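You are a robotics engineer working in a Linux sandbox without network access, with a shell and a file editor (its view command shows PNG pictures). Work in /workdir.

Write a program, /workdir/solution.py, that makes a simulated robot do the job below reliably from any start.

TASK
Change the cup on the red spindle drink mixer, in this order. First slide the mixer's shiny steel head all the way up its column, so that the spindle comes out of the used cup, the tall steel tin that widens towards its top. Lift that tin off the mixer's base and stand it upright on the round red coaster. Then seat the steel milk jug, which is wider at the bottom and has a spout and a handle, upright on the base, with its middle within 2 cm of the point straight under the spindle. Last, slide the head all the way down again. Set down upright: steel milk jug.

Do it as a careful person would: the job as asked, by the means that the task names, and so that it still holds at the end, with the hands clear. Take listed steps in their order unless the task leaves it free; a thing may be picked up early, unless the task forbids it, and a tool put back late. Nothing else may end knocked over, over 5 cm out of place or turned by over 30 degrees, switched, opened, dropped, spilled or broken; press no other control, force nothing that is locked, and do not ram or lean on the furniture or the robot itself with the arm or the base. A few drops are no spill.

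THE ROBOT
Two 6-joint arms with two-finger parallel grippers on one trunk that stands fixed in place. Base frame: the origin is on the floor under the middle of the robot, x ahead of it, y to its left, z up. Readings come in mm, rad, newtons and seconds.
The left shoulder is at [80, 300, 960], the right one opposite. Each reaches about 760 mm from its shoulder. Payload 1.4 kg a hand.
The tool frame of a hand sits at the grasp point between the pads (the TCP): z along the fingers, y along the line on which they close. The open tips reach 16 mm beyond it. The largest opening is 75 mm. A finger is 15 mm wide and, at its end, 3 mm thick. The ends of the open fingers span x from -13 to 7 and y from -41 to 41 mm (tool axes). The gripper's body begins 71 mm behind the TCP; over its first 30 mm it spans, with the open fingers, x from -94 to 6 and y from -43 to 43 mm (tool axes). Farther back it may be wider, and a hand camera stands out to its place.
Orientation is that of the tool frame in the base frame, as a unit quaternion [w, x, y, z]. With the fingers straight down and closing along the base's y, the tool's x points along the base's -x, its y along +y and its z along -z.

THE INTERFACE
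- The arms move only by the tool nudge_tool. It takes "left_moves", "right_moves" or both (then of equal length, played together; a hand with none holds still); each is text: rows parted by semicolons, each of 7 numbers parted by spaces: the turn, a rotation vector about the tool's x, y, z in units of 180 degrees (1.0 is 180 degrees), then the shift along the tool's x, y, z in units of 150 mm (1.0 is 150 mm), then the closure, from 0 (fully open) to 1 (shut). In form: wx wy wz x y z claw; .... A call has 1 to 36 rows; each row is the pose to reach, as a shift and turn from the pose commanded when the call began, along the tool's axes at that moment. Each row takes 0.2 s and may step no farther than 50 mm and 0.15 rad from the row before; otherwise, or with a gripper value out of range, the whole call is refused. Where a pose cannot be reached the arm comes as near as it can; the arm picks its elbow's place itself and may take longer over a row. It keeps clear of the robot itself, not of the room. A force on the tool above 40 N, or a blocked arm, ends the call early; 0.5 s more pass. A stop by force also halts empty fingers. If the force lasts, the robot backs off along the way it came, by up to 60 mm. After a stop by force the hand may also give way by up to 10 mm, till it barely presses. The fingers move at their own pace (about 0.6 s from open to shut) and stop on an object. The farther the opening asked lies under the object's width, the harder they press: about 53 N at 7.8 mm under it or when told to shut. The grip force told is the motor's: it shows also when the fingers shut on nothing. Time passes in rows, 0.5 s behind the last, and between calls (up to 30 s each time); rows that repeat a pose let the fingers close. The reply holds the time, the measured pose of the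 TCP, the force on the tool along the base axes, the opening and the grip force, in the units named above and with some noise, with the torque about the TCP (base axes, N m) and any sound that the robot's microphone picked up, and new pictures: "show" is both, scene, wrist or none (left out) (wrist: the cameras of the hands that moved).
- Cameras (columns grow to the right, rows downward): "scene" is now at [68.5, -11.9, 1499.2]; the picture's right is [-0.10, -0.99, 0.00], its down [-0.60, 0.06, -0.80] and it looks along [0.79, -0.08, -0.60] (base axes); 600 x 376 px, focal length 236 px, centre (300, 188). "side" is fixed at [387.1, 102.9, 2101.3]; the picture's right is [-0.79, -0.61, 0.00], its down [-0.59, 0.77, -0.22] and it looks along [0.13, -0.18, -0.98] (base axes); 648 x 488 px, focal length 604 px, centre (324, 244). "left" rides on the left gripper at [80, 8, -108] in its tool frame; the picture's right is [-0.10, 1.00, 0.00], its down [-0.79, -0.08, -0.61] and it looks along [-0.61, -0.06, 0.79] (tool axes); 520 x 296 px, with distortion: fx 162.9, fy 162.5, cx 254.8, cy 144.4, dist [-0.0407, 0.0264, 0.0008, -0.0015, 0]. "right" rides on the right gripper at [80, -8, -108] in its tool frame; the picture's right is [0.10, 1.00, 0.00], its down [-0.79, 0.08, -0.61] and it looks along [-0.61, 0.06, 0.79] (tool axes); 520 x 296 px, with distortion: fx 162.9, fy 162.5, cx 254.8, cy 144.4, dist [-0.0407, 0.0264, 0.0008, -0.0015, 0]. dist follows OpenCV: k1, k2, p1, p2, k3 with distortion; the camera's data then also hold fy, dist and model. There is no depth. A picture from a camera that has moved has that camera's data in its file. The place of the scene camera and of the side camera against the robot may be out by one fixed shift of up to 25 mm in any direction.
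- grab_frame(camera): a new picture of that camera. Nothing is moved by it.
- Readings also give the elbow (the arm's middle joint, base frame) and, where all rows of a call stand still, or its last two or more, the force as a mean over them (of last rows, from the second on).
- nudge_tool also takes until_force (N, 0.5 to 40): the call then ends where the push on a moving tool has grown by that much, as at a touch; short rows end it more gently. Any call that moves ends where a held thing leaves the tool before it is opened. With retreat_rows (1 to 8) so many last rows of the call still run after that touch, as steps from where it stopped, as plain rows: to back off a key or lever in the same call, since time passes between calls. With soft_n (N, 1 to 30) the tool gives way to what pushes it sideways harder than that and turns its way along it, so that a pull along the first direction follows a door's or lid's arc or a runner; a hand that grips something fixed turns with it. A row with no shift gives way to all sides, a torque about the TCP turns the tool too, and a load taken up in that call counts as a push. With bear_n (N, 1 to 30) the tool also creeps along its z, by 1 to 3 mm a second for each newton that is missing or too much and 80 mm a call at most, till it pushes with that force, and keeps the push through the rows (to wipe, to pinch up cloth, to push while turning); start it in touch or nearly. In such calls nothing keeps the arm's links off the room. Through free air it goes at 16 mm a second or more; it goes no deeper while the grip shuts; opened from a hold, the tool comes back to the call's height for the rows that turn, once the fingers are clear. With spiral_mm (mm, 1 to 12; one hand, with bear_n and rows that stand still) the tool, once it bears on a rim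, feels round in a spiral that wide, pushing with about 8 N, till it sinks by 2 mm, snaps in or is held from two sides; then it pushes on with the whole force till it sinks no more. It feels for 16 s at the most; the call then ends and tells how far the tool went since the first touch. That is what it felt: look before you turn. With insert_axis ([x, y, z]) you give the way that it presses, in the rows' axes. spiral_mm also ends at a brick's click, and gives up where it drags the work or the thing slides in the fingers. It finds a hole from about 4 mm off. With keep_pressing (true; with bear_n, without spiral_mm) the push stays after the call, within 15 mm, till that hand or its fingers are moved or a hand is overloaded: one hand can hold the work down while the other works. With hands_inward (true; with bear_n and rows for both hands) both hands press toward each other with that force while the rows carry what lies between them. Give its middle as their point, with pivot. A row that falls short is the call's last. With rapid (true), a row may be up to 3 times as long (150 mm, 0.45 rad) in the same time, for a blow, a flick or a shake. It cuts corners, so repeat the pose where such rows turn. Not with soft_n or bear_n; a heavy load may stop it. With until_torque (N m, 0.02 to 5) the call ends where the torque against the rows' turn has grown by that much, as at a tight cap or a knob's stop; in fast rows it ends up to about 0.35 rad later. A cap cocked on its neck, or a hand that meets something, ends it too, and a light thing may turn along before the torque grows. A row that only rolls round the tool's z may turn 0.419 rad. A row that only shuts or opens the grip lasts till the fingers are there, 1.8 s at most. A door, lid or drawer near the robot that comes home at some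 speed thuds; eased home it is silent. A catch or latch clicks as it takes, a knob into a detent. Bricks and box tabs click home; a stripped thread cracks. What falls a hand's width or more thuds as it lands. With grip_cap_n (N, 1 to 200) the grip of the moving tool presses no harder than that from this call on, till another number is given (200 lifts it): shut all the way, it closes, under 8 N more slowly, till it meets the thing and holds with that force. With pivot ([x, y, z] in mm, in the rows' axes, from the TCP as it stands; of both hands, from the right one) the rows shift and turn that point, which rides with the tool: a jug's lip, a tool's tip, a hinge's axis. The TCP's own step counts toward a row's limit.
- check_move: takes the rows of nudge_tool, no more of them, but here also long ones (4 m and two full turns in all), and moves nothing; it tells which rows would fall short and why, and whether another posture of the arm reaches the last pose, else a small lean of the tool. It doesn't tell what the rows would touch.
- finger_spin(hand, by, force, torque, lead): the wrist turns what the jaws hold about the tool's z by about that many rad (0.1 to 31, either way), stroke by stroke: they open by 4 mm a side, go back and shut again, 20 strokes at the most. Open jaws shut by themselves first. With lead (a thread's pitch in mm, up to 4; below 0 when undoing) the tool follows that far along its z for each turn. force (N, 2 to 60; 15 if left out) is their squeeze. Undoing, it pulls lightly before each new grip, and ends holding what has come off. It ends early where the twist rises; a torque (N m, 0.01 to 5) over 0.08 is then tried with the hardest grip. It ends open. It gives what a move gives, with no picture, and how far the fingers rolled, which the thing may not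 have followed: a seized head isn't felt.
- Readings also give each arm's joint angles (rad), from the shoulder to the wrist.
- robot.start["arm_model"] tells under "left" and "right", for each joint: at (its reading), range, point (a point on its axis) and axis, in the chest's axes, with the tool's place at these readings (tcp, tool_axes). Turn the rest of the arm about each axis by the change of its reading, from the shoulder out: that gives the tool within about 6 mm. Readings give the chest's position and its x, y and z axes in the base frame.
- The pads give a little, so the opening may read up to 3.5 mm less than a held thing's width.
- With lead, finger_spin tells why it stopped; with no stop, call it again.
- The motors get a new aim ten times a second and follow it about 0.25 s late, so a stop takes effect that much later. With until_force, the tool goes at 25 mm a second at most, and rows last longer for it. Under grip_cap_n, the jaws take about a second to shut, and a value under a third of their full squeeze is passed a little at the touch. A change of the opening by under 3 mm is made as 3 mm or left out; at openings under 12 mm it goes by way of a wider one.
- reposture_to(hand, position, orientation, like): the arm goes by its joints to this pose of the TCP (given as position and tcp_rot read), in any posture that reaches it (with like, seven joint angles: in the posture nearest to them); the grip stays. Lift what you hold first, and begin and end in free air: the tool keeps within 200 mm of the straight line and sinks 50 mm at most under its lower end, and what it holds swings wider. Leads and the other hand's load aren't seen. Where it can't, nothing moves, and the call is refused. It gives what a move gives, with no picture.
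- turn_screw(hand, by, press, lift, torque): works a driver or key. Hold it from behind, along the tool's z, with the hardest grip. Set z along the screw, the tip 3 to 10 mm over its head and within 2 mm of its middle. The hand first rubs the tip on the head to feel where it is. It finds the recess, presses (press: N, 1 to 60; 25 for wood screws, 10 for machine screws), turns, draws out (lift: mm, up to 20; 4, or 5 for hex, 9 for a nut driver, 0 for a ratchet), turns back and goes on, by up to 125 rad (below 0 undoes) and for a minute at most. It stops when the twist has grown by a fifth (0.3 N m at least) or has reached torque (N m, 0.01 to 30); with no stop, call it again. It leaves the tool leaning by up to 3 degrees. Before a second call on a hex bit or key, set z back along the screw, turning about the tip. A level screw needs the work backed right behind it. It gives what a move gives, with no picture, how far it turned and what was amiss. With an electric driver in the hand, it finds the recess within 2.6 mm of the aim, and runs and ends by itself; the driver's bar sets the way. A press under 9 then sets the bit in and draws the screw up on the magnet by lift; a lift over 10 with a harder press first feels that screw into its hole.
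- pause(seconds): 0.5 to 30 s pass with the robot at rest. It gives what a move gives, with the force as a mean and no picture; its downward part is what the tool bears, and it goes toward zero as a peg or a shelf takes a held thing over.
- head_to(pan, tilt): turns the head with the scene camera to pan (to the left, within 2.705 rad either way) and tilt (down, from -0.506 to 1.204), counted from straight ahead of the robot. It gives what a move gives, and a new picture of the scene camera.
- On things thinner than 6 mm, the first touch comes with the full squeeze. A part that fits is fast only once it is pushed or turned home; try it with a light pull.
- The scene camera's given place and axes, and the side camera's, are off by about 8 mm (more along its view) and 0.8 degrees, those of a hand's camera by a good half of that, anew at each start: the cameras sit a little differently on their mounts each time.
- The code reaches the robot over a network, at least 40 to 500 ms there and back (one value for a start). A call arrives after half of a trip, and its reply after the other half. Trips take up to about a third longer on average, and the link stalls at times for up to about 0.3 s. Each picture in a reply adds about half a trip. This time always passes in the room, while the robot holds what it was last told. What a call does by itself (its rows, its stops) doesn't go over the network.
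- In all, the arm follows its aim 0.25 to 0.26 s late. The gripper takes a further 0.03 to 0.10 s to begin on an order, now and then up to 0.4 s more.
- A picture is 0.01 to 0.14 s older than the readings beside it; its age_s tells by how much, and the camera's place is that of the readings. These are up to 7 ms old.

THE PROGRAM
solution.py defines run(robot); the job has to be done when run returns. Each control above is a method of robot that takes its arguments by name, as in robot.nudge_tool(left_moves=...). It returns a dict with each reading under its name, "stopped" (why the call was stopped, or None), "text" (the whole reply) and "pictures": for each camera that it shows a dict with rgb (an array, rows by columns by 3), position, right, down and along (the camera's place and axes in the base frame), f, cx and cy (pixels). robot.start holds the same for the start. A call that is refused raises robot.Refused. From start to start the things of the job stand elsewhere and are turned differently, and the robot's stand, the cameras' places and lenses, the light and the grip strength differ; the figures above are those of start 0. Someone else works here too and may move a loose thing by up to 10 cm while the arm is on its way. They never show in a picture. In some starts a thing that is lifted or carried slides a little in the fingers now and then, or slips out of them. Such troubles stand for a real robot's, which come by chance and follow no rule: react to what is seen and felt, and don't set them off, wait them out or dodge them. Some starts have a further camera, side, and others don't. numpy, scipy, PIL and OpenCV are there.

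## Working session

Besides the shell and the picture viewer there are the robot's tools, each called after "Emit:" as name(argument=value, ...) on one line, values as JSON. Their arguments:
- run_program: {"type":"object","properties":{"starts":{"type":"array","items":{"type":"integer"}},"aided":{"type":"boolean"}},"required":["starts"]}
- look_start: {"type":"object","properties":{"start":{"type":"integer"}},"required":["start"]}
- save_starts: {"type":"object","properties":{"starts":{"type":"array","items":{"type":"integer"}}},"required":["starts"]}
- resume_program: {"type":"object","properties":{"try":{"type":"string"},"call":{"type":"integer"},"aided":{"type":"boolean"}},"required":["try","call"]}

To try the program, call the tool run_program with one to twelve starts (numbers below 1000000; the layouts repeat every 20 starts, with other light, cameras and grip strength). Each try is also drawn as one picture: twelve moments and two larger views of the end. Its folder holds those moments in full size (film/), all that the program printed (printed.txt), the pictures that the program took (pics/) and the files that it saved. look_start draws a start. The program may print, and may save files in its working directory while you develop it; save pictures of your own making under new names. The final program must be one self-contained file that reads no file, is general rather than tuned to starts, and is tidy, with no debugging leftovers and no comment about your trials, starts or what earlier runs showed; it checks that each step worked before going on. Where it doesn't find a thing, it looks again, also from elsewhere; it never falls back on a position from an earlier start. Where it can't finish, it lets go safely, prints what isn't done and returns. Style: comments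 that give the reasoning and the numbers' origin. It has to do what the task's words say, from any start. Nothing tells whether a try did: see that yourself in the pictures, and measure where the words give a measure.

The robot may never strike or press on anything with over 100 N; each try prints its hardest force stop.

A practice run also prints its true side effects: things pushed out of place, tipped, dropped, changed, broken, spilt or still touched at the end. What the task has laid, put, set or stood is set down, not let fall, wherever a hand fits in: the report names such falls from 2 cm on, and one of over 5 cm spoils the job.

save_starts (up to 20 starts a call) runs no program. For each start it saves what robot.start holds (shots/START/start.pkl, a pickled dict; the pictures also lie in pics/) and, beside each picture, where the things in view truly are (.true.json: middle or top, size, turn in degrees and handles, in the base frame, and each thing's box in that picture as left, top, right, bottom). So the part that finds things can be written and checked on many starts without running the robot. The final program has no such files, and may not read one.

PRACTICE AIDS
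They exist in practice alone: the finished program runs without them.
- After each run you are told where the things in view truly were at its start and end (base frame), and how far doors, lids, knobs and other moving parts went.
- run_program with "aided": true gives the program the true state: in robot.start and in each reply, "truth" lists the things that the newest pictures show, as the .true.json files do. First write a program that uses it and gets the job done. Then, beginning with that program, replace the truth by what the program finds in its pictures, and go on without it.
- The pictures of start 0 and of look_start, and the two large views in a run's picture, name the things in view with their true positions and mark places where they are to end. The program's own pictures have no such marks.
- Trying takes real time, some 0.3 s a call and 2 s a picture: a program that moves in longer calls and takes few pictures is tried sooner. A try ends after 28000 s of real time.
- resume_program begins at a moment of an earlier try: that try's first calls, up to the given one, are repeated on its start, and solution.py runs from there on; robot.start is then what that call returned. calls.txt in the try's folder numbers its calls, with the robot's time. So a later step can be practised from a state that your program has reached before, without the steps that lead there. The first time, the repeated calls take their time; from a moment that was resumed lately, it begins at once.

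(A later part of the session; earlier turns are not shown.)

```bash
cd /workdir; ls; ls dev src runs; wc -l src/*.py dev/*.py
```

```text
__pycache__
dev
pics
runs
shots
solution.py
src
start0
dev:
a.png
b.png
build.sh
c.png
cam.py
draw.py
e1.py
e2.py
e3.py
e4.py
e5.py
g.py
g2.py
kin.py
lib0.py
log.py
m0.png
m1.png
m2.png
m3.png
mont.py
r.py
t1.py
t2.py
t3.py
t4.py
t5.py
t6.py
tab.py
view.py
vp.py
z.py

runs:
002_start7
003_start7
004_start7
005_start7
006_start7
007_start7
008_start7
009_start7
010_start7
011_start7
011_start9
012_start20
012_start21
012_start22
012_start23
012_start24
012_start25
012_start26
012_start28
012_start30
012_start31
012_start34
012_start36

src:
10_base.py
20_view.py
30_shapes.py
40_arm.py
50_bench.py
60_plan.py
   67 src/10_base.py
   99 src/20_view.py
   57 src/30_shapes.py
  210 src/40_arm.py
   69 src/50_bench.py
  171 src/60_plan.py
   30 dev/cam.py
   19 dev/draw.py
   24 dev/e1.py
   34 dev/e2.py
   24 dev/e3.py
   93 dev/e4.py
  157 dev/e5.py
   20 dev/g.py
   32 dev/g2.py
   42 dev/kin.py
   74 dev/lib0.py
   26 dev/log.py
   12 dev/mont.py
   15 dev/r.py
   16 dev/t1.py
   27 dev/t2.py
   24 dev/t3.py
   15 dev/t4.py
    7 dev/t5.py
   18 dev/t6.py
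   10 dev/tab.py
   13 dev/view.py
   34 dev/vp.py
   23 dev/z.py
 1462 total
```

```bash
cd /workdir; cat src/10_base.py src/20_view.py src/30_shapes.py
```

```text
import cv2
import numpy as np
from scipy.optimize import least_squares
from scipy.sparse import coo_matrix
from scipy.sparse.csgraph import dijkstra
from scipy.spatial.transform import Rotation

UP = np.array([0.0, 0.0, 1.0])


def unit(v):
    v = np.asarray(v, float)
    return v / np.linalg.norm(v, axis=-1, keepdims=True)


def turn(rotvec):
    return Rotation.from_rotvec(rotvec).as_matrix()


def turn_between(a, b):
    """Rotation vector (base axes) that takes orientation a to b."""
    return Rotation.from_matrix(b @ a.T).as_rotvec()


def heading(degrees):
    """Level unit vector, counted from straight ahead to the left."""
    a = np.radians(degrees)
    return np.stack([np.cos(a), np.sin(a), 0 * a], -1)


def spin(degrees):
    """Rotation about the plumb line; for an array of angles, one each."""
    return turn(np.radians(degrees)[..., None] * UP)


def flat(v):
    """Level length of a vector."""
    return np.hypot(v[..., 0], v[..., 1])


def bearing(v):
    return float(np.degrees(np.arctan2(v[1], v[0])))


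def wrap(degrees):
    return (degrees + 180) % 360 - 180


def attitude(yaw, pitch, roll=0.0):
    """Tool axes for fingers that point along yaw and pitch degrees down.

    With no roll they close level and the hand's camera hangs underneath.
    """
    z = np.cos(np.radians(pitch)) * heading(yaw) - np.sin(np.radians(pitch)) * UP
    y = heading(yaw + 90)
    return np.column_stack([np.cross(y, z), y, z]) @ turn(UP * np.radians(roll))


def grid(*axes):
    """All combinations of the given values, one a row."""
    return np.stack(np.meshgrid(*axes, indexing="ij"), -1).reshape(-1, len(axes)).astype(float)


def span(half, step):
    n = int(round(half / step))
    return np.arange(-n, n + 1) * float(step)


class View:
    """A picture with its camera, and the picture's edges."""

    def __init__(self, picture):
        self.rgb = np.ascontiguousarray(picture["rgb"], np.uint8)
        self.eye = np.array(picture["position"], float)
        self.axes = np.array([picture[k] for k in ("right", "down", "along")], float)
        self.f = np.array([picture["f"], picture.get("fy", picture["f"])], float)
        # The camera's data count from the picture's corner, arrays from the first pixel's middle.
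        self.centre = np.array([picture["cx"], picture["cy"]], float) - 0.5
        self.dist = np.array(picture.get("dist", np.zeros(5)), float)
        self.hidden = np.zeros(self.rgb.shape[:2], np.uint8)
        self._edges = {}

    def project(self, points):
        """Pixels of points; those behind or far beside the camera land off the picture."""
        c = (points - self.eye) @ self.axes.T
        depth = np.maximum(c[..., 2], 1e-3)
        x, y = np.clip(c[..., 0] / depth, -3, 3), np.clip(c[..., 1] / depth, -3, 3)
        if self.dist.any():
            k1, k2, p1, p2, k3 = self.dist
            rr = x * x + y * y
            gain = 1 + rr * (k1 + rr * (k2 + rr * k3))
            x, y = (x * gain + 2 * p1 * x * y + p2 * (rr + 2 * x * x),
                    y * gain + p1 * (rr + 2 * y * y) + 2 * p2 * x * y)
        return np.stack([x, y], -1) * self.f + self.centre

    def rays(self, pixels):
        flat = ((np.asarray(pixels, float) - self.centre) / self.f).reshape(-1, 1, 2)
        flat = cv2.undistortPoints(flat, np.eye(3), self.dist)[:, 0]
        return np.column_stack([flat, np.ones(len(flat))]) @ self.axes

    def sample(self, image, pixels):
        """Values of an image of the picture's size at pixels; zero off it."""
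        flat = pixels.reshape(-1, 2).astype(np.float32)
        rows = np.pad(flat, ((0, -len(flat) % 1024), (0, 0))).reshape(-1, 1024, 2)
        values = cv2.remap(image, rows, None, cv2.INTER_LINEAR)
        values = values.reshape((-1,) + image.shape[2:])[:len(flat)]
        return values.reshape(pixels.shape[:-1] + image.shape[2:])

    def edges(self, blur):
        """Edge direction as a doubled angle (cos, sin), of length 1 on any clear edge.

        Steel mirrors its surroundings, so neither the sign nor the size of
        the contrast along its outline is known; only the direction counts.
        """
        if blur not in self._edges:
            smooth = cv2.GaussianBlur(self.rgb.astype(np.float32), (0, 0), 0.7)
            gx = cv2.Sobel(smooth, cv2.CV_32F, 1, 0) / 8
            gy = cv2.Sobel(smooth, cv2.CV_32F, 0, 1) / 8
            xx, yy, xy = (gx * gx).mean(2), (gy * gy).mean(2), (gx * gy).mean(2)
            # Slopes under 3 grey levels a pixel are grain and the stone's mottle.
            scale = cv2.dilate(xx + yy, np.ones((3, 3))) + 3.0 ** 2
            field = np.dstack([xx - yy, 2 * xy]) / scale[..., None]
            field[self.hidden > 0] = 0
            self._edges[blur] = cv2.GaussianBlur(field, (0, 0), blur) if blur else field
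        return self._edges[blur]

    def match(self, points, tangents, blur=0):
        """For each outline point: 1 on an edge that runs with it, -1 on one across it."""
        pixels = self.project(points)
        d = self.project(points + tangents) - pixels
        dx, dy = d[..., 0], d[..., 1]
        e = self.sample(self.edges(blur), pixels)
        return (e[..., 0] * (dy * dy - dx * dx) - e[..., 1] * 2 * dx * dy) / (dx * dx + dy * dy + 1e-9)

    def room_turn(self, guesses):
        """Rotation vector of the room's axes as this camera has them.

        Walls, tiles and furniture are plumb and square, so most straight
        edges run along one of three axes. Also gives how many pixels of edge
        bear the answer out, on the second best axis (two fix a rotation).
        """
        grey = cv2.GaussianBlur(cv2.cvtColor(self.rgb, cv2.COLOR_RGB2GRAY), (0, 0), 0.8)
        lines = cv2.createLineSegmentDetector(scale=1.0).detect(grey)[0]
        if lines is None:
            return None, 0
        a, b = lines[:, 0, :2], lines[:, 0, 2:]
        length = np.linalg.norm(a - b, axis=1)
        keep = (length > 12) & (self.sample(self.hidden, (a + b) / 2) == 0)
        if keep.sum() < 10:
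            return None, 0
        a, b, length = self.rays(a[keep]), self.rays(b[keep]), length[keep]
        normal, middle = unit(np.cross(a, b)), unit(a + b)

        def misfit(rotvec):
            room = turn(rotvec)
            return np.abs(normal @ room) / np.sqrt(1.02 - (middle @ room) ** 2)

        votes = (np.exp(-(misfit(guesses).min(-1) / 0.035) ** 2) * length).sum(-1)
        best = guesses[np.argmax(votes)]
        for width in (0.03, 0.02):
            best = least_squares(lambda w: misfit(w).min(-1) * np.sqrt(length / 20), best,
                                 loss="arctan", f_scale=width).x
        off = misfit(best)
        support = [length[(off.min(1) < 0.025) & (off.argmin(1) == k)].sum() for k in range(3)]
        return best, sorted(support)[1]


class Vessel:
    """An open cone; it is placed by the middle of its foot."""

    def __init__(self, name, foot, rim, height, weight):
        self.name, self.foot, self.rim, self.height, self.weight = name, foot, rim, height, weight
        self.reach = max(foot, rim)

    def radius(self, z):
        return self.foot + (self.rim - self.foot) * z / self.height

    def outline(self, eye):
        """Points and tangents of rim, flanks and foot, for eyes (rows) in the vessel's own axes."""
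        facing = np.degrees(np.arctan2(eye[:, 1:2], eye[:, 0:1]))
        distance = np.hypot(eye[:, 0:1], eye[:, 1:2])
        half = np.degrees(np.arccos(np.clip(self.radius(eye[:, 2:]) / distance, -0.95, 0.95)))
        # From below the rim its far half is hidden; the near half then counts twice.
        around = np.where(eye[:, 2:] > self.height, 180.0, half)
        rim = facing + around * (np.arange(40) - 19.5) / 20
        foot = facing + half * np.linspace(-0.9, 0.9, 20)
        z = np.linspace(0.04, 0.96, 20)[:, None] * self.height
        points = [self.rim * heading(rim) + self.height * UP, self.foot * heading(foot)]
        tangents = [heading(rim + 90), heading(foot + 90)]
        for side in (-1, 1):
            out = heading(facing + side * half)
            points.append(self.radius(z) * out + z * UP)
            tangents.append(np.repeat(out * (self.rim - self.foot) / self.height + UP, len(z), 1))
        return np.concatenate(points, 1), np.concatenate(tangents, 1)

    def placed(self, view, places, leans=None):
        """The outline in base axes, for each place (and each lean, a rotation vector)."""
        if leans is None:
            points, tangents = self.outline(view.eye - places)
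        else:
            back = turn(-leans)
            points, tangents = self.outline(np.einsum("nij,nj->ni", back, view.eye - places))
            points, tangents = points @ back, tangents @ back
        return points + places[:, None], tangents

    def fit(self, view, places, leans=None, blur=0):
        return view.match(*self.placed(view, places, leans), blur).mean(-1)


def climb(score, start, steps, rounds=4):
    """The best parameters near start: a pattern search that halves its steps."""
    best, steps = np.array(start, float), np.array(steps, float)
    pattern = grid(*[(0, -1, 1)] * len(best))
    for _ in range(rounds):
        for _ in range(12):
            values = score(best + pattern * steps)
            k = int(np.argmax(values))
            best = best + pattern[k] * steps
            if k == 0:
                break
        steps = steps / 2
    return best, float(values[k])
```

```bash
cd /workdir; cat src/40_arm.py src/50_bench.py
```

```text
class Trouble(Exception):
    """A step did not work; the text says what was seen or felt."""


class Link:
    """The robot's controls, and the newest readings that came back."""

    def __init__(self, robot):
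        self.robot = robot
        self.readings = dict(robot.start)

    def call(self, control, **arguments):
        reply = getattr(self.robot, control)(**arguments)
        self.readings.update(reply)
        return reply

    def picture(self, camera):
        return self.robot.grab_frame(camera=camera)["pictures"][camera]


class Chain:
    """Kinematics of one arm, in the poses that its readings give."""

    JOINTS = [0, 1, 3, 4, 5, 6]  # the third reading belongs to no joint
    STIFFNESS = np.array([80, 80, 80, 10, 10, 10]) * 1000.0  # N mm/rad, from lag against load

    def __init__(self, model, chest):
        self.rest = np.array(model["at"])[self.JOINTS]
        self.low, self.high = np.array(model["range"])[self.JOINTS].T
        self.points = np.array(model["point"])[self.JOINTS] + chest
        self.axes = unit(np.array(model["axis"])[self.JOINTS])
        self.tcp = np.array(model["tcp"]) + chest
        self.tool = Rotation.from_matrix(np.array(model["tool_axes"]).T).as_matrix()

    def forward(self, q):
        """Place and axes of the tool, and the Jacobian (shift above turn)."""
        rot, shift, points, axes = np.eye(3), np.zeros(3), [], []
        for point, axis, joint in zip(self.points, self.axes, turn(self.axes * (q - self.rest)[:, None])):
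            points.append(rot @ point + shift)
            axes.append(rot @ axis)
            shift = shift + rot @ (point - joint @ point)
            rot = rot @ joint
        tcp = rot @ self.tcp + shift
        return tcp, rot @ self.tool, np.vstack([np.cross(axes, tcp - points).T, np.transpose(axes)])

    def inverse(self, place, axes, q):
        """Joint angles near q for a pose, and by how many mm they miss it."""
        weights = np.array([1, 1, 1, 200, 200, 200])  # a turn counts as at a lever of 200 mm
        for _ in range(40):
            tcp, tool, jacobian = self.forward(q)
            miss = np.r_[place - tcp, turn_between(tool, axes)] * weights
            if np.linalg.norm(miss) < 0.1:
                break
            jacobian = jacobian * weights[:, None]
            step = np.linalg.solve(jacobian.T @ jacobian + 100 * np.eye(6), jacobian.T @ miss)
            q = np.clip(q + step * min(1, 0.3 / (np.abs(step).max() + 1e-9)), self.low, self.high)
        return q, float(np.linalg.norm(miss))

    def leading(self, place, axes, force, q):
        """The command under which the soft joints rest at this pose and give this force."""
        if not np.any(force):
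            return place, axes
        q, _ = self.inverse(place, axes, q)
        tcp, tool, jacobian = self.forward(q)
        ahead, turned, _ = self.forward(q + jacobian[:3].T @ force / self.STIFFNESS)
        return place + ahead - tcp, turned @ tool.T @ axes


class Arm:
    """One arm. Its poses are true ones: the readings, set right by what its camera sees."""

    WRIST = np.array([-44.0, 0.0, -240.0])  # the wrist's pitch joint in tool axes
    WIDEST = 75.0

    def __init__(self, link, name):
        self.link, self.name = link, name
        self.side = 1 if name == "left" else -1
        self.chain = Chain(link.readings["arm_model"][name], np.array(link.readings["chest position"]))
        self.shoulder = self.chain.points[0]
        self.bend = np.radians([0.0, 3.0, 0.0])  # the hand droops, until a picture tells by how much
        self.command = self.read()
        self.trim = np.zeros(6)
        self.claw = 0.0
        self.load = 0.0

    def reading(self, what):
        return self.link.readings[f"{self.name}_{what}"]

    def joints(self):
        return np.array(self.reading("joint angles"))[Chain.JOINTS]

    def read(self):
        w, *xyz = self.reading("tcp_rot")
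        return np.array(self.reading("position"), float), Rotation.from_quat([*xyz, w]).as_matrix()

    def swing(self, wrist):
        """The arm's own axes: the base's, turned with the shoulder."""
        return spin(bearing(wrist - self.shoulder))

    def bent(self, place, axes, sign):
        """A read pose as it truly is (sign 1), or a true pose as it will be read (sign -1)."""
        wrist = place + axes @ self.WRIST
        axes = turn(sign * self.swing(wrist) @ self.bend) @ axes
        return wrist - axes @ self.WRIST, axes

    def pose(self):
        return self.bent(*self.read(), 1)

    def reaches(self, places, axes):
        """Whether poses (any number) lie within reach; the lengths are the arm model's."""
        knuckle = places + axes @ np.array([-44.0, 0.0, -166.0]) - self.chain.points[0]
        across = unit(np.cross(UP, knuckle))
        aside = (axes[..., 2] * across).sum(-1, keepdims=True)
        wrist = knuckle - 74 * unit(axes[..., 2] - aside * across) - 20 * np.cross(across, UP) - 41 * UP
        # Upper arm and forearm make 516 mm; a wrist turned aside by over 40 degrees runs out of range.
        return (np.linalg.norm(wrist, axis=-1) < 506) & (np.abs(aside[..., 0]) < np.sin(np.radians(40)))

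    def play(self, commands, **options):
        """One call through these commanded poses. Gives why it stopped, or None."""
        place, axes = self.command
        rows = [np.r_[axes.T @ turn_between(axes, a) / np.pi, axes.T @ (p - place) / 150, self.claw]
                for p, a in commands]
        text = ";".join(" ".join(f"{v:.5f}" for v in row) for row in rows)
        stopped = self.link.call("nudge_tool", **{f"{self.name}_moves": text}, **options)["stopped"]
        if stopped:
            self.command, self.trim = self.read(), np.zeros(6)
        else:
            self.command = commands[-1]
        return stopped

    def aim(self, place, axes):
        """The command for a true pose, allowing for the load and the lag last seen."""
        place, axes = self.chain.leading(*self.bent(place, axes, -1), self.load * UP, self.joints())
        return place + self.trim[:3], turn(self.trim[3:]) @ axes

    def glide(self, commands, speed, rest=1):
        """Straight on from command to command at a speed in mm/s, then some rows at rest."""
        rows, (p0, a0) = [], self.command
        for p1, a1 in commands:
            w = turn_between(a0, a1)
            # A row takes 0.2 s; turns go at 1 rad for each 300 mm.
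            n = int(max(np.linalg.norm(p1 - p0), 300 * np.linalg.norm(w)) / (0.2 * speed)) + 1
            rows += [(p0 + f * (p1 - p0), turn(f * w) @ a0) for f in np.arange(1, n + 1) / n]
            p0, a0 = p1, a1
        rows += [(p0, a0)] * rest
        for k in range(0, len(rows), 36):
            stopped = self.play(rows[k:k + 36])
            if stopped:
                return stopped
        return None

    def move(self, *poses, speed=160, within=None):
        """Go through true poses; with within (mm), take up the joints' lag at the last."""
        stopped = self.glide([self.aim(*pose) for pose in poses], speed)
        for _ in range(4 if within else 0):
            place, axes = self.pose()
            miss = np.r_[poses[-1][0] - place, turn_between(axes, poses[-1][1])]
            if stopped or (np.linalg.norm(miss[:3]) < within and np.linalg.norm(miss[3:]) < 0.02):
                break
            # The limits keep a hand that has met something from pressing harder and harder.
            limit = np.array([35, 35, 35, 0.1, 0.1, 0.1])
            self.trim = np.clip(self.trim + miss, -limit, limit)
            stopped = self.glide([self.aim(*poses[-1])], 60)
        if stopped:
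            raise Trouble(f"the {self.name} arm {stopped}")

    def travel(self, *poses, **options):
        """A long move; the lag of the last one says nothing about it."""
        self.trim = np.zeros(6)
        self.move(*poses, **options)

    def relax(self):
        """Command the pose that the hand has, so that it presses on nothing."""
        self.load, self.trim = 0.0, np.zeros(6)
        self.glide([self.read()], 100)

    def grip(self, opening, **options):
        self.claw = 1 - opening / self.WIDEST
        self.play([self.command] * 4, **options)

    def own_outline(self, view):
        """Mask of the hand in its own picture: two wedge fingers and the body behind them."""
        place, axes = self.read()
        gap = self.reading("opening") / 2
        parts = [grid((-94, 8), (-55, 55), (-130, -60))]
        for side in (-1, 1):
            tip = grid((-13, 7), (side * gap, side * (gap + 3)), (16,))
            root = grid((-88, 7), (side * gap, side * (gap + 28)), (-60,))
            parts.append(np.vstack([tip, root]))
        mask = np.zeros(view.rgb.shape[:2], np.uint8)
        for part in parts:
            cv2.fillConvexPoly(mask, cv2.convexHull(view.project(place + part @ axes.T).astype(np.int32)), 1)
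        return cv2.dilate(mask, np.ones((7, 7), np.uint8))

    def look(self):
        """A picture from the hand. The room's plumb and level edges in it tell the hand's bend."""
        view = View(self.link.picture(self.name))
        view.hidden = self.own_outline(view)
        place, axes = self.read()
        wrist = place + axes @ self.WRIST
        swing = self.swing(wrist)
        guesses = -(self.bend + np.radians(grid(*[span(6, 2)] * 3))) @ swing.T
        room, support = view.room_turn(guesses)
        if support > 150 and np.linalg.norm(room) < np.radians(12):
            self.bend = -swing.T @ room
        bend = turn(swing @ self.bend)
        view.eye, view.axes = wrist + bend @ (view.eye - wrist), view.axes @ bend.T
        return view


COUNTER = 900.0
BASE_HEIGHT = 20.0
HANDLE_OUT = 60.0
TIN = Vessel("tin", 30, 42.7, 130, 1.3)
JUG = Vessel("jug", 44, 34.5, 110, 2.0)
MIXER = 'mixer'
COASTER = 'coaster'


class Relief:
    """How high things stand over the counter, on a grid of 5 mm."""

    ORIGIN, CELL, SIZE = np.array([100.0, -700.0]), 5.0, (200, 280)

    def __init__(self, edge):
        self.edge = edge
        self.top = np.zeros(self.SIZE, np.float32)
        self.points = grid(*map(range, self.SIZE)).reshape(*self.SIZE, 2) * self.CELL + self.ORIGIN
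        self._grown = {}

    def add_post(self, place, radius, height):
        self.top = np.maximum(self.top, np.float32(height) * (flat(self.points - place[:2]) <= radius))

    def add_box(self, place, yaw, xs, ys, height):
        x, y = np.moveaxis((self.points - place[:2]) @ spin(yaw)[:2, :2], -1, 0)
        inside = (x >= xs[0]) & (x <= xs[1]) & (y >= ys[0]) & (y <= ys[1])
        self.top = np.maximum(self.top, np.float32(height) * inside)

    def highest(self, places, radius):
        """The greatest height within a radius of each place."""
        n = int(round(radius / self.CELL))
        if n not in self._grown:
            self._grown[n] = cv2.dilate(self.top, cv2.getStructuringElement(cv2.MORPH_ELLIPSE, (2 * n + 1,) * 2))
        cells = np.clip(np.round((places[:, :2] - self.ORIGIN) / self.CELL), 0, np.subtract(self.SIZE, 1))
        return self._grown[n][tuple(cells.astype(int).T)]

    def on_counter(self, places, margin):
        return places[:, 0] > self.edge + margin


class Bench:
    def __init__(self):
        self.place, self.yaw = {}, {}
        self.edge = None

    def gate(self):
        """The place before the mixer where a vessel is just clear of its base."""
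        return self.place[MIXER] - 120 * heading(self.yaw[MIXER]) - BASE_HEIGHT * UP

    def on_base(self, vessel):
        x, y, _ = (self.place[vessel] - self.place[MIXER]) @ spin(self.yaw[MIXER])
        return x > -70 and abs(y) < 75

    def relief(self, without):
        relief = Relief(self.edge)
        seat, yaw = self.place[MIXER], self.yaw[MIXER]
        relief.add_box(seat, yaw, (-70, 140), (-80, 80), BASE_HEIGHT)
        relief.add_box(seat, yaw, (-12, 140), (-32, 32), 450)
        relief.add_box(seat, yaw, (75, 400), (-900, 900), 90)
        relief.add_post(self.place[COASTER], 50, 5)
        for vessel in (TIN, JUG):
            if vessel is not without:
                height = vessel.height + self.place[vessel][2] - COUNTER
                relief.add_post(self.place[vessel], vessel.reach, height)
                if vessel is JUG:
                    relief.add_box(self.place[JUG], self.yaw[JUG], (-50, 77), (-12, 12), height)
        return relief
```

```bash
cd /workdir; cat src/60_plan.py dev/e5.py dev/log.py
```

```text
class Grasp:
    """A pinch on a vessel's rim: both vessels are too wide for the jaws.

    The fingers point along the wall, on its left (side 1) or right (-1),
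    one inside and one outside. Offset and axes give the tool against the
    vessel's foot while the hand points straight ahead.
    """

    def __init__(self, arm, vessel, side, pitch):
        self.arm, self.vessel, self.side, self.pitch = arm, vessel, side, pitch
        # A flat finger can lie along some 38 mm of the round wall; the steeper, the deeper it gets.
        slope = np.tan(np.radians(pitch))
        depth = self.depth = min(38 * slope, 24)
        slant = np.arctan2(vessel.rim - vessel.foot, vessel.height)
        self.axes = turn([-side * slant, 0, 0]) @ attitude(0, pitch)
        tip = np.array([depth / slope / 2, side * (vessel.radius(vessel.height - depth / 2) - 4),
                        vessel.height - depth])
        self.offset = tip - self.axes @ np.array([5.0, 0.0, 16.0])

    def pose(self, foot, yaw, back=0.0, up=0.0):
        turned = spin(yaw)
        return foot + turned @ (self.offset + np.array([-back, 0, up])), turned @ self.axes

    def parts(self, back=0.0, up=0.0):
        """The hand's low parts as balls against the vessel's foot: its camera, stalk and fingers."""
        balls = [((80, -8 * self.arm.side, -108), 26), ((40, 0, -120), 26), ((-15, 0, -55), 30), ((-5, 0, 0), 15)]
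        return [(self.offset + np.array([-back, 0, up]) + self.axes @ c - r * UP, r) for c, r in balls]


class Ways:
    """Where a grasp can take its vessel: a lattice of places on the counter and yaws of the hand.

    The vessel is carried low, so that it stays upright if it slips: each
    state has the least lift that clears what stands there, and lift costs.
    """

    PLACES = np.arange(390, 781, 15), np.arange(-390, 451, 15)
    YAWS = np.arange(-60, 61, 10)
    MARGIN = 18  # the arm's lag, and the doubt in where things stand
    HOVER = 15

    def __init__(self, grasp, relief, handle=None):
        self.shape = len(self.PLACES[0]), len(self.PLACES[1]), len(self.YAWS)
        states = grid(*self.PLACES, self.YAWS)
        self.feet, self.yaws = states * (1, 1, 0) + COUNTER * UP, states[:, 2]
        vessel, turned = grasp.vessel, spin(self.yaws)

        def needed(parts):
            tops = [relief.highest(self.feet + turned @ low, r + self.MARGIN) for low, r in parts]
            return np.max([np.where(top > 0, top - low[2], -np.inf) for top, (low, _) in zip(tops, parts)], 0)

        body = [(z * UP, max(vessel.radius(z), vessel.radius(z + 45))) for z in (0, 45, 90)]
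        if handle is not None:
            body.append((HANDLE_OUT * heading(handle) + 25 * UP, 18))
        hand, body = needed(grasp.parts()), needed(body)
        self.lift = np.maximum(np.maximum(hand, body), 0) + self.HOVER
        # 15 mm more leave room for the command, which leads by the load.
        place, axes = grasp.pose(self.feet, self.yaws)
        self.open = grasp.arm.reaches(place + (self.lift[:, None] + 15) * UP, axes)
        outward = self.feet - grasp.arm.shoulder
        self.awkward = 0.1 * (self.yaws - np.degrees(np.arctan2(outward[:, 1], outward[:, 0]))) ** 2
        self.hand_fits = self.open & (np.maximum(hand, needed(grasp.parts(60, 30))) < -5)
        self.may_stand = self.hand_fits & (body < 0) & relief.on_counter(self.feet, vessel.foot + 15)

        tight = relief.highest(self.feet, vessel.reach + 2 * self.MARGIN) > self.lift
        cost = self.lift / self.HOVER + tight + 20 * ~relief.on_counter(self.feet, 20)
        index = np.arange(len(states)).reshape(self.shape)
        padded = np.pad(np.where(self.open.reshape(self.shape), index, -1), 1, constant_values=-1)
        starts, ends, costs = [], [], []
        for step in grid(*[(-1, 0, 1)] * 3).astype(int):
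            end = padded[tuple(slice(1 + s, 1 + s + n) for s, n in zip(step, self.shape))].ravel()
            start = np.flatnonzero(self.open & (end >= 0) & step.any())
            starts.append(start)
            ends.append(end[start])
            costs.append(np.linalg.norm(step * (15, 15, 10)) * (cost[start] + cost[end[start]]) / 2)
        self.graph = coo_matrix((np.concatenate(costs), (np.concatenate(starts), np.concatenate(ends))),
                                shape=(len(states),) * 2).tocsr()

    def at(self, place):
        """The states at a place, one for each yaw."""
        return np.argmin(flat(self.feet - place)) + np.arange(len(self.YAWS))

    def state(self, place, yaw):
        return self.at(place)[np.argmin(np.abs(self.YAWS - yaw))]

    def spread(self, starts):
        """Cost of the best way to each state, and the state before it."""
        return dijkstra(self.graph, indices=starts, min_only=True, return_predecessors=True)[:2]

    def path(self, start, end):
        """(foot, yaw) from state to state, or None. Each is as high as its neighbours need."""
        cost, before = self.spread([start])
        if not np.isfinite(cost[end]):
            return None
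        states = [end]
        while states[0] != start:
            states.insert(0, before[states[0]])
        lifts = [self.lift[states[max(k - 1, 0):k + 2]].max() for k in range(len(states))]
        return [(self.feet[s] + lift * UP, self.yaws[s]) for s, lift in zip(states, lifts)]


def ends_at(ways, grasp, bench, thing, handle=None):
    """The states from which the vessel is set on the coaster or slid into the mixer."""
    if thing is MIXER:
        return gates(ways, grasp, bench, handle)
    states = ways.at(bench.place[thing])
    return states[ways.hand_fits[states]]


def gates(ways, grasp, bench, handle=None):
    """The states before the mixer from which the vessel passes straight in or out."""
    states = ways.at(bench.gate())
    yaws = ways.yaws[states]
    aside = wrap(yaws - bench.yaw[MIXER])
    place, axes = grasp.pose(bench.place[MIXER] + 30 * UP, yaws)
    # Steeper than 27 degrees, the gripper's body would overhang the spindle.
    good = ways.open[states] & grasp.arm.reaches(place, axes) & (np.abs(aside) < 26) & (grasp.pitch < 27)
    if handle is not None:
        good &= np.abs(wrap(aside + handle)) > 35  # the handle has to miss the column
    return states[good]


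def grasps_of(arm, vessel):
    """The grasps to try, each with what it costs (in mm of way): shallow ones hold less well."""
    return [(Grasp(arm, vessel, side, pitch), cost + 60 * (side != arm.side))
            for pitch, cost in ((35, 0), (25, 60), (17, 600)) for side in (1, -1)]


def plan_transfer(arms, bench, vessel, goal):
    """The best next carry as (grasp, yaw, place, yaw there); place is None if it ends at the goal.

    Where no arm reaches both ends, the vessel is stood where the other can take it.
    """
    relief = bench.relief(without=vessel)
    plain = {arm: [(g, c, Ways(g, relief)) for g, c in grasps_of(arm, vessel)] for arm in arms}
    onward = {}
    for arm in arms:
        onward[arm] = np.inf
        for grasp, extra, ways in plain[arm]:
            ends = ends_at(ways, grasp, bench, goal)
            if len(ends):
                cost = np.where(ways.may_stand, ways.spread(ends)[0] + extra, np.inf)
                onward[arm] = np.minimum(onward[arm], cost.reshape(ways.shape).min(-1, keepdims=True))
    options = []
    for arm, other in (arms, arms[::-1]):
        for grasp, extra, ways in plain[arm]:
            if bench.on_base(vessel):
                starts = gates(ways, grasp, bench)
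            else:
                starts = ways.at(bench.place[vessel])
                starts = starts[ways.hand_fits[starts]]
            for start in starts:
                yaw, handle, own = ways.yaws[start], None, ways
                if vessel is JUG:
                    handle = wrap(bench.yaw[JUG] - yaw)
                    # The fingers lie along the wall from 30 degrees before their middle to 30 behind.
                    if not 55 <= abs(wrap(handle - 90 * grasp.side)) <= 115:
                        continue
                    own = Ways(grasp, relief, handle)
                cost = own.spread([start])[0] + extra + own.awkward + own.awkward[start]
                options += [(cost[end], grasp, yaw, None, own.yaws[end])
                            for end in ends_at(own, grasp, bench, goal, handle)]
                cost = (np.where(own.may_stand, cost, np.inf).reshape(own.shape) + onward[other]).ravel()
                end = np.argmin(cost)
                options.append((cost[end] + 1500, grasp, yaw, own.feet[end], own.yaws[end]))
    best = min(options, key=lambda option: option[0], default=(np.inf,))
    if not np.isfinite(best[0]):
        raise Trouble(f"no arm has a clear way for the {vessel.name}")
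    return best[1:]
NAMES={TIN:'mixing tin',JUG:'steel milk jug',COASTER:'cork coaster',MIXER:'drink mixer base'}
def true(t):
    x=TRUTH[NAMES[t]]
    if t is MIXER: return np.array(x['top'],float)
    p=np.r_[x['centre'][:2],x['foot_top_z'][1 if t is COASTER else 0]]
    return p-16*heading(x['yaw']) if t is JUG else p
def tv(v):
    x=TRUTH[NAMES[v]]; return f"TRUE {x['centre']} foot {x['foot_top_z'][0]} tilt {x['tilt']} yaw {x['yaw']}"
def find(view,v,guess,r=48,h=30):
    P=guess+grid(span(r,4),span(r,4),span(h,5))
    s=v.fit(view,P,blur=1.5)
    return max((climb(lambda p:v.fit(view,p),P[k],(2,2,2),3) for k in np.argsort(-s)[:6]),key=lambda x:x[1])
def st(arm,msg,v=None):
    print('%5.1f'%arm.link.readings['time_s'],len(LOG),msg,arm.pose()[0],'trim',arm.trim[:3],'op',arm.reading('opening'),arm.reading('gripper_force'),'bend',np.degrees(arm.bend),tv(v) if v else '')
class Job:
    def __init__(self,robot):
        self.link=Link(robot); _note(robot.start); self.arms=Arm(self.link,'left'),Arm(self.link,'right'); self.bench=Bench(); self.shift={a:np.zeros(3) for a in self.arms}
    def park(self,arm):
        arm.claw=0.0
        arm.travel((np.array([300,380*arm.side,1110.]),attitude(20*arm.side,55)))
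    def survey(self):
        self.link.call('head_to',pan=0.0,tilt=0.75); b=self.bench
        for t in NAMES: b.place[t]=true(t)
        b.yaw={MIXER:0.,JUG:TRUTH[NAMES[JUG]]['yaw']}; b.edge=b.place[MIXER][0]-190
        print('survey',tv(TIN),tv(JUG),true(COASTER))
        for v in (TIN,JUG):
            if TRUTH[NAMES[v]]['tilt']>20: raise RuntimeError('fallen')
    def face(self,arm,place,yaw):
        for back in range(140,300,10):
            pose=np.r_[(place-back*heading(yaw))[:2],COUNTER+210],attitude(yaw,40)
            if arm.reaches(*pose): break
        arm.travel(pose)
        return arm.look()
    def take(self,grasp,yaw):
        arm,v=grasp.arm,grasp.vessel
        foot,s=find(self.face(arm,self.bench.place[v],yaw),v,self.bench.place[v]); print('far',foot,'%.2f'%s,foot-true(v))
        if flat(true(v)-self.bench.place[v])>10: raise Trouble('moved (far)')
        if v is JUG:
            foot=true(v)+self.shift[arm]
            p,A=grasp.pose(foot,yaw,90,75); A=attitude(yaw,35)
            if arm.reaches(p,A): arm.move((p,A)); arm.look()
        arm.move(grasp.pose(foot,yaw,50,35),within=5)
        f,s=find(arm.look(),v,foot,12,15); print('near',f,'%.2f'%s,f-true(v))
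        if v is TIN: foot=f; self.shift[arm]=f-true(v)
        if flat(true(v)-self.bench.place[v])>10: raise Trouble('moved (near)')
        arm.claw=1-28/75
        arm.move(grasp.pose(foot,yaw,22,grasp.depth+8),within=2.5,speed=60)
        arm.move(grasp.pose(foot,yaw),within=2.5,speed=40); st(arm,'on',v)
        arm.grip(0); st(arm,'shut',v); self.holding(arm,v)
        arm.load=v.weight
        arm.move(grasp.pose(foot+14*UP,yaw),within=3,speed=40); st(arm,'lift',v)
        return foot
    def measure(self,grasp,yaw):
        arm,v=grasp.arm,grasp.vessel
        view=arm.look(); p,A=arm.pose()
        now=A@grasp.axes.T; rim=p-now@(grasp.offset-v.height*UP)
        def unpack(x):
            w=Rotation.from_matrix(now@turn(np.radians(np.c_[x[:,3:],0*x[:,0]]))@spin(-bearing(now[:,0]))).as_rotvec()
            return rim+x[:,:3]@now.T-turn(w)@(v.height*UP),w
        def score(x,blur=0): return v.fit(view,*unpack(x),blur=blur)-0.004*((x/[9,2.5,5,2,5])**2).sum(1)
        X=grid(span(15,3),span(4,2),span(9,3),span(2,2),span(9,3))
        s=score(X,1.5)
        x,s=max((climb(score,X[k],(2,1,2,1,2),3) for k in np.argsort(-s)[:4]),key=lambda x:x[1])
        foot,w=unpack(x[None]); foot,w=foot[0],w[0]
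        print('hold',x,'lean',np.degrees(w),'%.2f'%s,'foot',foot,foot-true(v)-self.shift[arm],tv(v))
        if v is JUG: foot=true(v)+self.shift[arm]; w=0*w
        grasp.offset=now.T@(p-foot); grasp.lean=now.T@w
    def holding(self,arm,v):
        if arm.reading('opening')<2: raise Trouble('lost')
    def put(self,grasp,foot,yaw):
        arm,v=grasp.arm,grasp.vessel
        for f in (1,0.5,0):
            back=turn(-f*grasp.lean*[1,1,0]); p,A=foot+spin(yaw)@back@grasp.offset,spin(yaw)@back@grasp.axes
            if arm.reaches(p+25*UP,A): break
        arm.move((p+14*UP,A),within=3,speed=50); st(arm,'above',v); self.holding(arm,v)
        still=0
        for k in range(14):
            z=arm.read()[0][2]
            arm.glide([(arm.command[0]-5*UP,arm.command[1])],30)
            dz=z-arm.read()[0][2]; h=arm.pose()[0][2]-p[2]; print('    down %.1f h %.1f'%(dz,h),tv(v))
            still=still+1 if dz<1.5 else 0
            if still>=(1 if h<5 else 2 if h<10 else 4): break
        self.release(grasp,yaw)
    def release(self,grasp,yaw):
        arm,v=grasp.arm,grasp.vessel
        arm.relax(); arm.grip(28); st(arm,'open',v)
        p,A=arm.pose(); h=heading(yaw)
        arm.move((p-22*h+(grasp.depth+10)*UP,A),(p-55*h+40*UP,A),speed=50); st(arm,'away',v)
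    def transfer(self,v,goal):
        b=self.bench
        grasp,yaw,place,yaw2=plan_transfer(self.arms,b,v,goal); arm=grasp.arm
        print('PLAN',v.name,arm.name,grasp.side,grasp.pitch,yaw,place,yaw2)
        try:
            if place is None: self.face(arm,b.place[goal],yaw2)
            foot=self.take(grasp,yaw); shift=foot-b.place[v]
            self.measure(grasp,yaw)
            end=b.place[goal] if place is None else place
            ways0=Ways(Grasp(arm,v,grasp.side,grasp.pitch),b.relief(v),wrap(b.yaw[JUG]-yaw) if v is JUG else None); ways=ways0
            path=ways.path(ways.state(b.gate() if b.on_base(v) else b.place[v],yaw),ways.state(b.gate() if place is None and goal is MIXER else end,yaw2))
            if path is None: raise RuntimeError('no path')
            path=[(foot-shift+(path[0][0][2]-foot[2]+shift[2])*UP,yaw)]+path
            for k in range(0,len(path),5):
                part=path[max(k-4,0):k+1] if k else path[:1]
                arm.move(*[grasp.pose(f+shift,y) for f,y in part],within=7,speed=80); st(arm,'carry',v); self.holding(arm,v)
            if path[k+1:]: arm.move(*[grasp.pose(f+shift,y) for f,y in path[k+1:]],within=7,speed=80)
            self.holding(arm,v)
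            if place is None and goal is MIXER: arm.move(grasp.pose(b.gate()+shift+35*UP,yaw2),within=4)
            self.measure(grasp,yaw2)
            if place is None and flat(true(goal)-end)>10: print('GOAL MOVED',true(goal)-end)
            if goal is MIXER and place is None: end=end-8*heading(b.yaw[JUG]-yaw+yaw2)
            self.put(grasp,end+shift,yaw2); print('PUT',true(v)-end)
            self.face(arm,end,yaw2)
        except Trouble as e:
            print('TROUBLE',e,tv(v)); arm.load=0; arm.grip(28); p,A=arm.pose()
            arm.travel((p-40*unit(A[:,2]*[1,1,0])+40*UP,A),speed=50)
            self.face(arm,b.place[v],yaw)
        self.park(arm)
    def slide(self,up):
        arm=self.arms[1]; seat=self.bench.place[MIXER]
        view=self.face(arm,seat,0)
        if up:
            seat,s=find(view,TIN,seat); self.seat=seat
        seat=self.seat
        R=attitude(0,-5,90); z0=298 if up else 418; bar=seat+[-70,0,z0]
        arm.claw=0.4
        arm.travel((bar-[110,0,0],R),within=6); v=arm.look()
        if up:
            seat,s=find(v,TIN,seat,16,15); print('seat',seat,s); bar=seat+[-70,0,z0]; self.seat=seat
        arm.move((bar-[45,0,0],R),within=4);v=arm.look()
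        arm.move((bar-[4,0,0],R),within=3,speed=50); st(arm,'bar')
        arm.grip(0); st(arm,'bar shut'); arm.relax()
        p0,R0=arm.read(); q=arm.joints(); L=arm.chain.leading; force=18 if up else -6; dist=125 if up else -125
        for k in range(12):
            p=arm.read()[0]; p=np.r_[p0[:2],p[2]]
            d=np.clip(p0[2]+dist-p[2],-45,45)*UP
            rows=[L(p,R0,f*UP,q) for f in np.linspace(0,force,10)[1:]]+[L(p+f*d,R0,force*UP,q) for f in np.linspace(0,1,11)[1:]]
            rows+=rows[-1:]*4+[L(p+d,R0,f*UP,q) for f in np.linspace(force,0,9)[1:]]
            arm.play(rows); z=arm.read()[0][2]; print('   slid F',force,'%.1f'%(z-p0[2]),TRUTH['mixer head']['now'],TRUTH['drink mixer']['centre'],TRUTH['drink mixer']['tilt'])
            if abs(z-p[2])<2:
                if abs(z-p0[2])>112: break
                force+=2*np.sign(force)
        arm.relax(); arm.grip(45); p,R=arm.pose()
        arm.move((p-[110,0,0],R),speed=80); arm.look()
        self.face(arm,seat,0); self.park(arm)
def run(robot):
    j=Job(robot)
    try:
        for a in j.arms:
            p,A=a.pose(); a.travel((p+[-40,0,150],attitude(0,75))); j.park(a)
        j.link.call('head_to',pan=0.3,tilt=0.8); j.link.call('head_to',pan=-0.3,tilt=0.6); j.survey(); j.slide(True)
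        for v,goal in ((TIN,COASTER),(JUG,MIXER)):
            for k in range(5):
                j.survey()
                if flat(j.bench.place[v]-j.bench.place[goal])<19: break
                j.transfer(v,goal)
        j.slide(False); j.survey()
    finally: dump()


import pickle
np.set_printoptions(precision=1,suppress=True,linewidth=200)
LOG=[]; TRUTH={}
_call=Link.call; _pic=Link.picture
def _note(r):
    for t in r.get('truth') or []:
        if t['name'] in ('mixing tin','steel milk jug','cork coaster','drink mixer','garnish board','citrus press') and t['name'] in TRUTH:
            d=np.subtract(t['centre'],TRUTH[t['name']]['centre'])
            if np.linalg.norm(d)>6 and not any(r.get(h+'_gripper_force',0)>5 and np.linalg.norm(np.subtract(r[h+'_position'],t['centre']))<110 for h in ('left','right')):
                print('   !! MOVED',len(LOG),r.get('time_s'),t['name'],d,'yaw',t['yaw'],'tilt',t['tilt'],'L',r.get('left_position'),'R',r.get('right_position'))
        TRUTH[t['name']]=t
def call(self,control,**a):
    r=_call(self,control,**a); LOG.append(dict(r,control=control)); _note(r)
    heard=[l for l in r['text'].split('\n') if 'heard' in l]
    if r['stopped'] or heard: print('   !! call',len(LOG),r['time_s'],r['stopped'],heard)
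    return r
def pic(self,c):
    r=self.robot.grab_frame(camera=c); LOG.append({**self.readings,**r,'control':'grab'}); _note(r); return r['pictures'][c]
Link.call=call; Link.picture=pic
def dump(): pickle.dump(LOG,open('log.pkl','wb'))
def foot(name):
    t=TRUTH[name]; return np.r_[t['centre'][:2],t['foot_top_z'][0]]
def tell(link,name,msg=''):
    link.picture('scene'); t=TRUTH[name]; print('   TRUE',msg,name,t['centre'],t.get('foot_top_z'),'tilt',t.get('tilt'),'yaw',t.get('yaw'),t.get('now',''))
```

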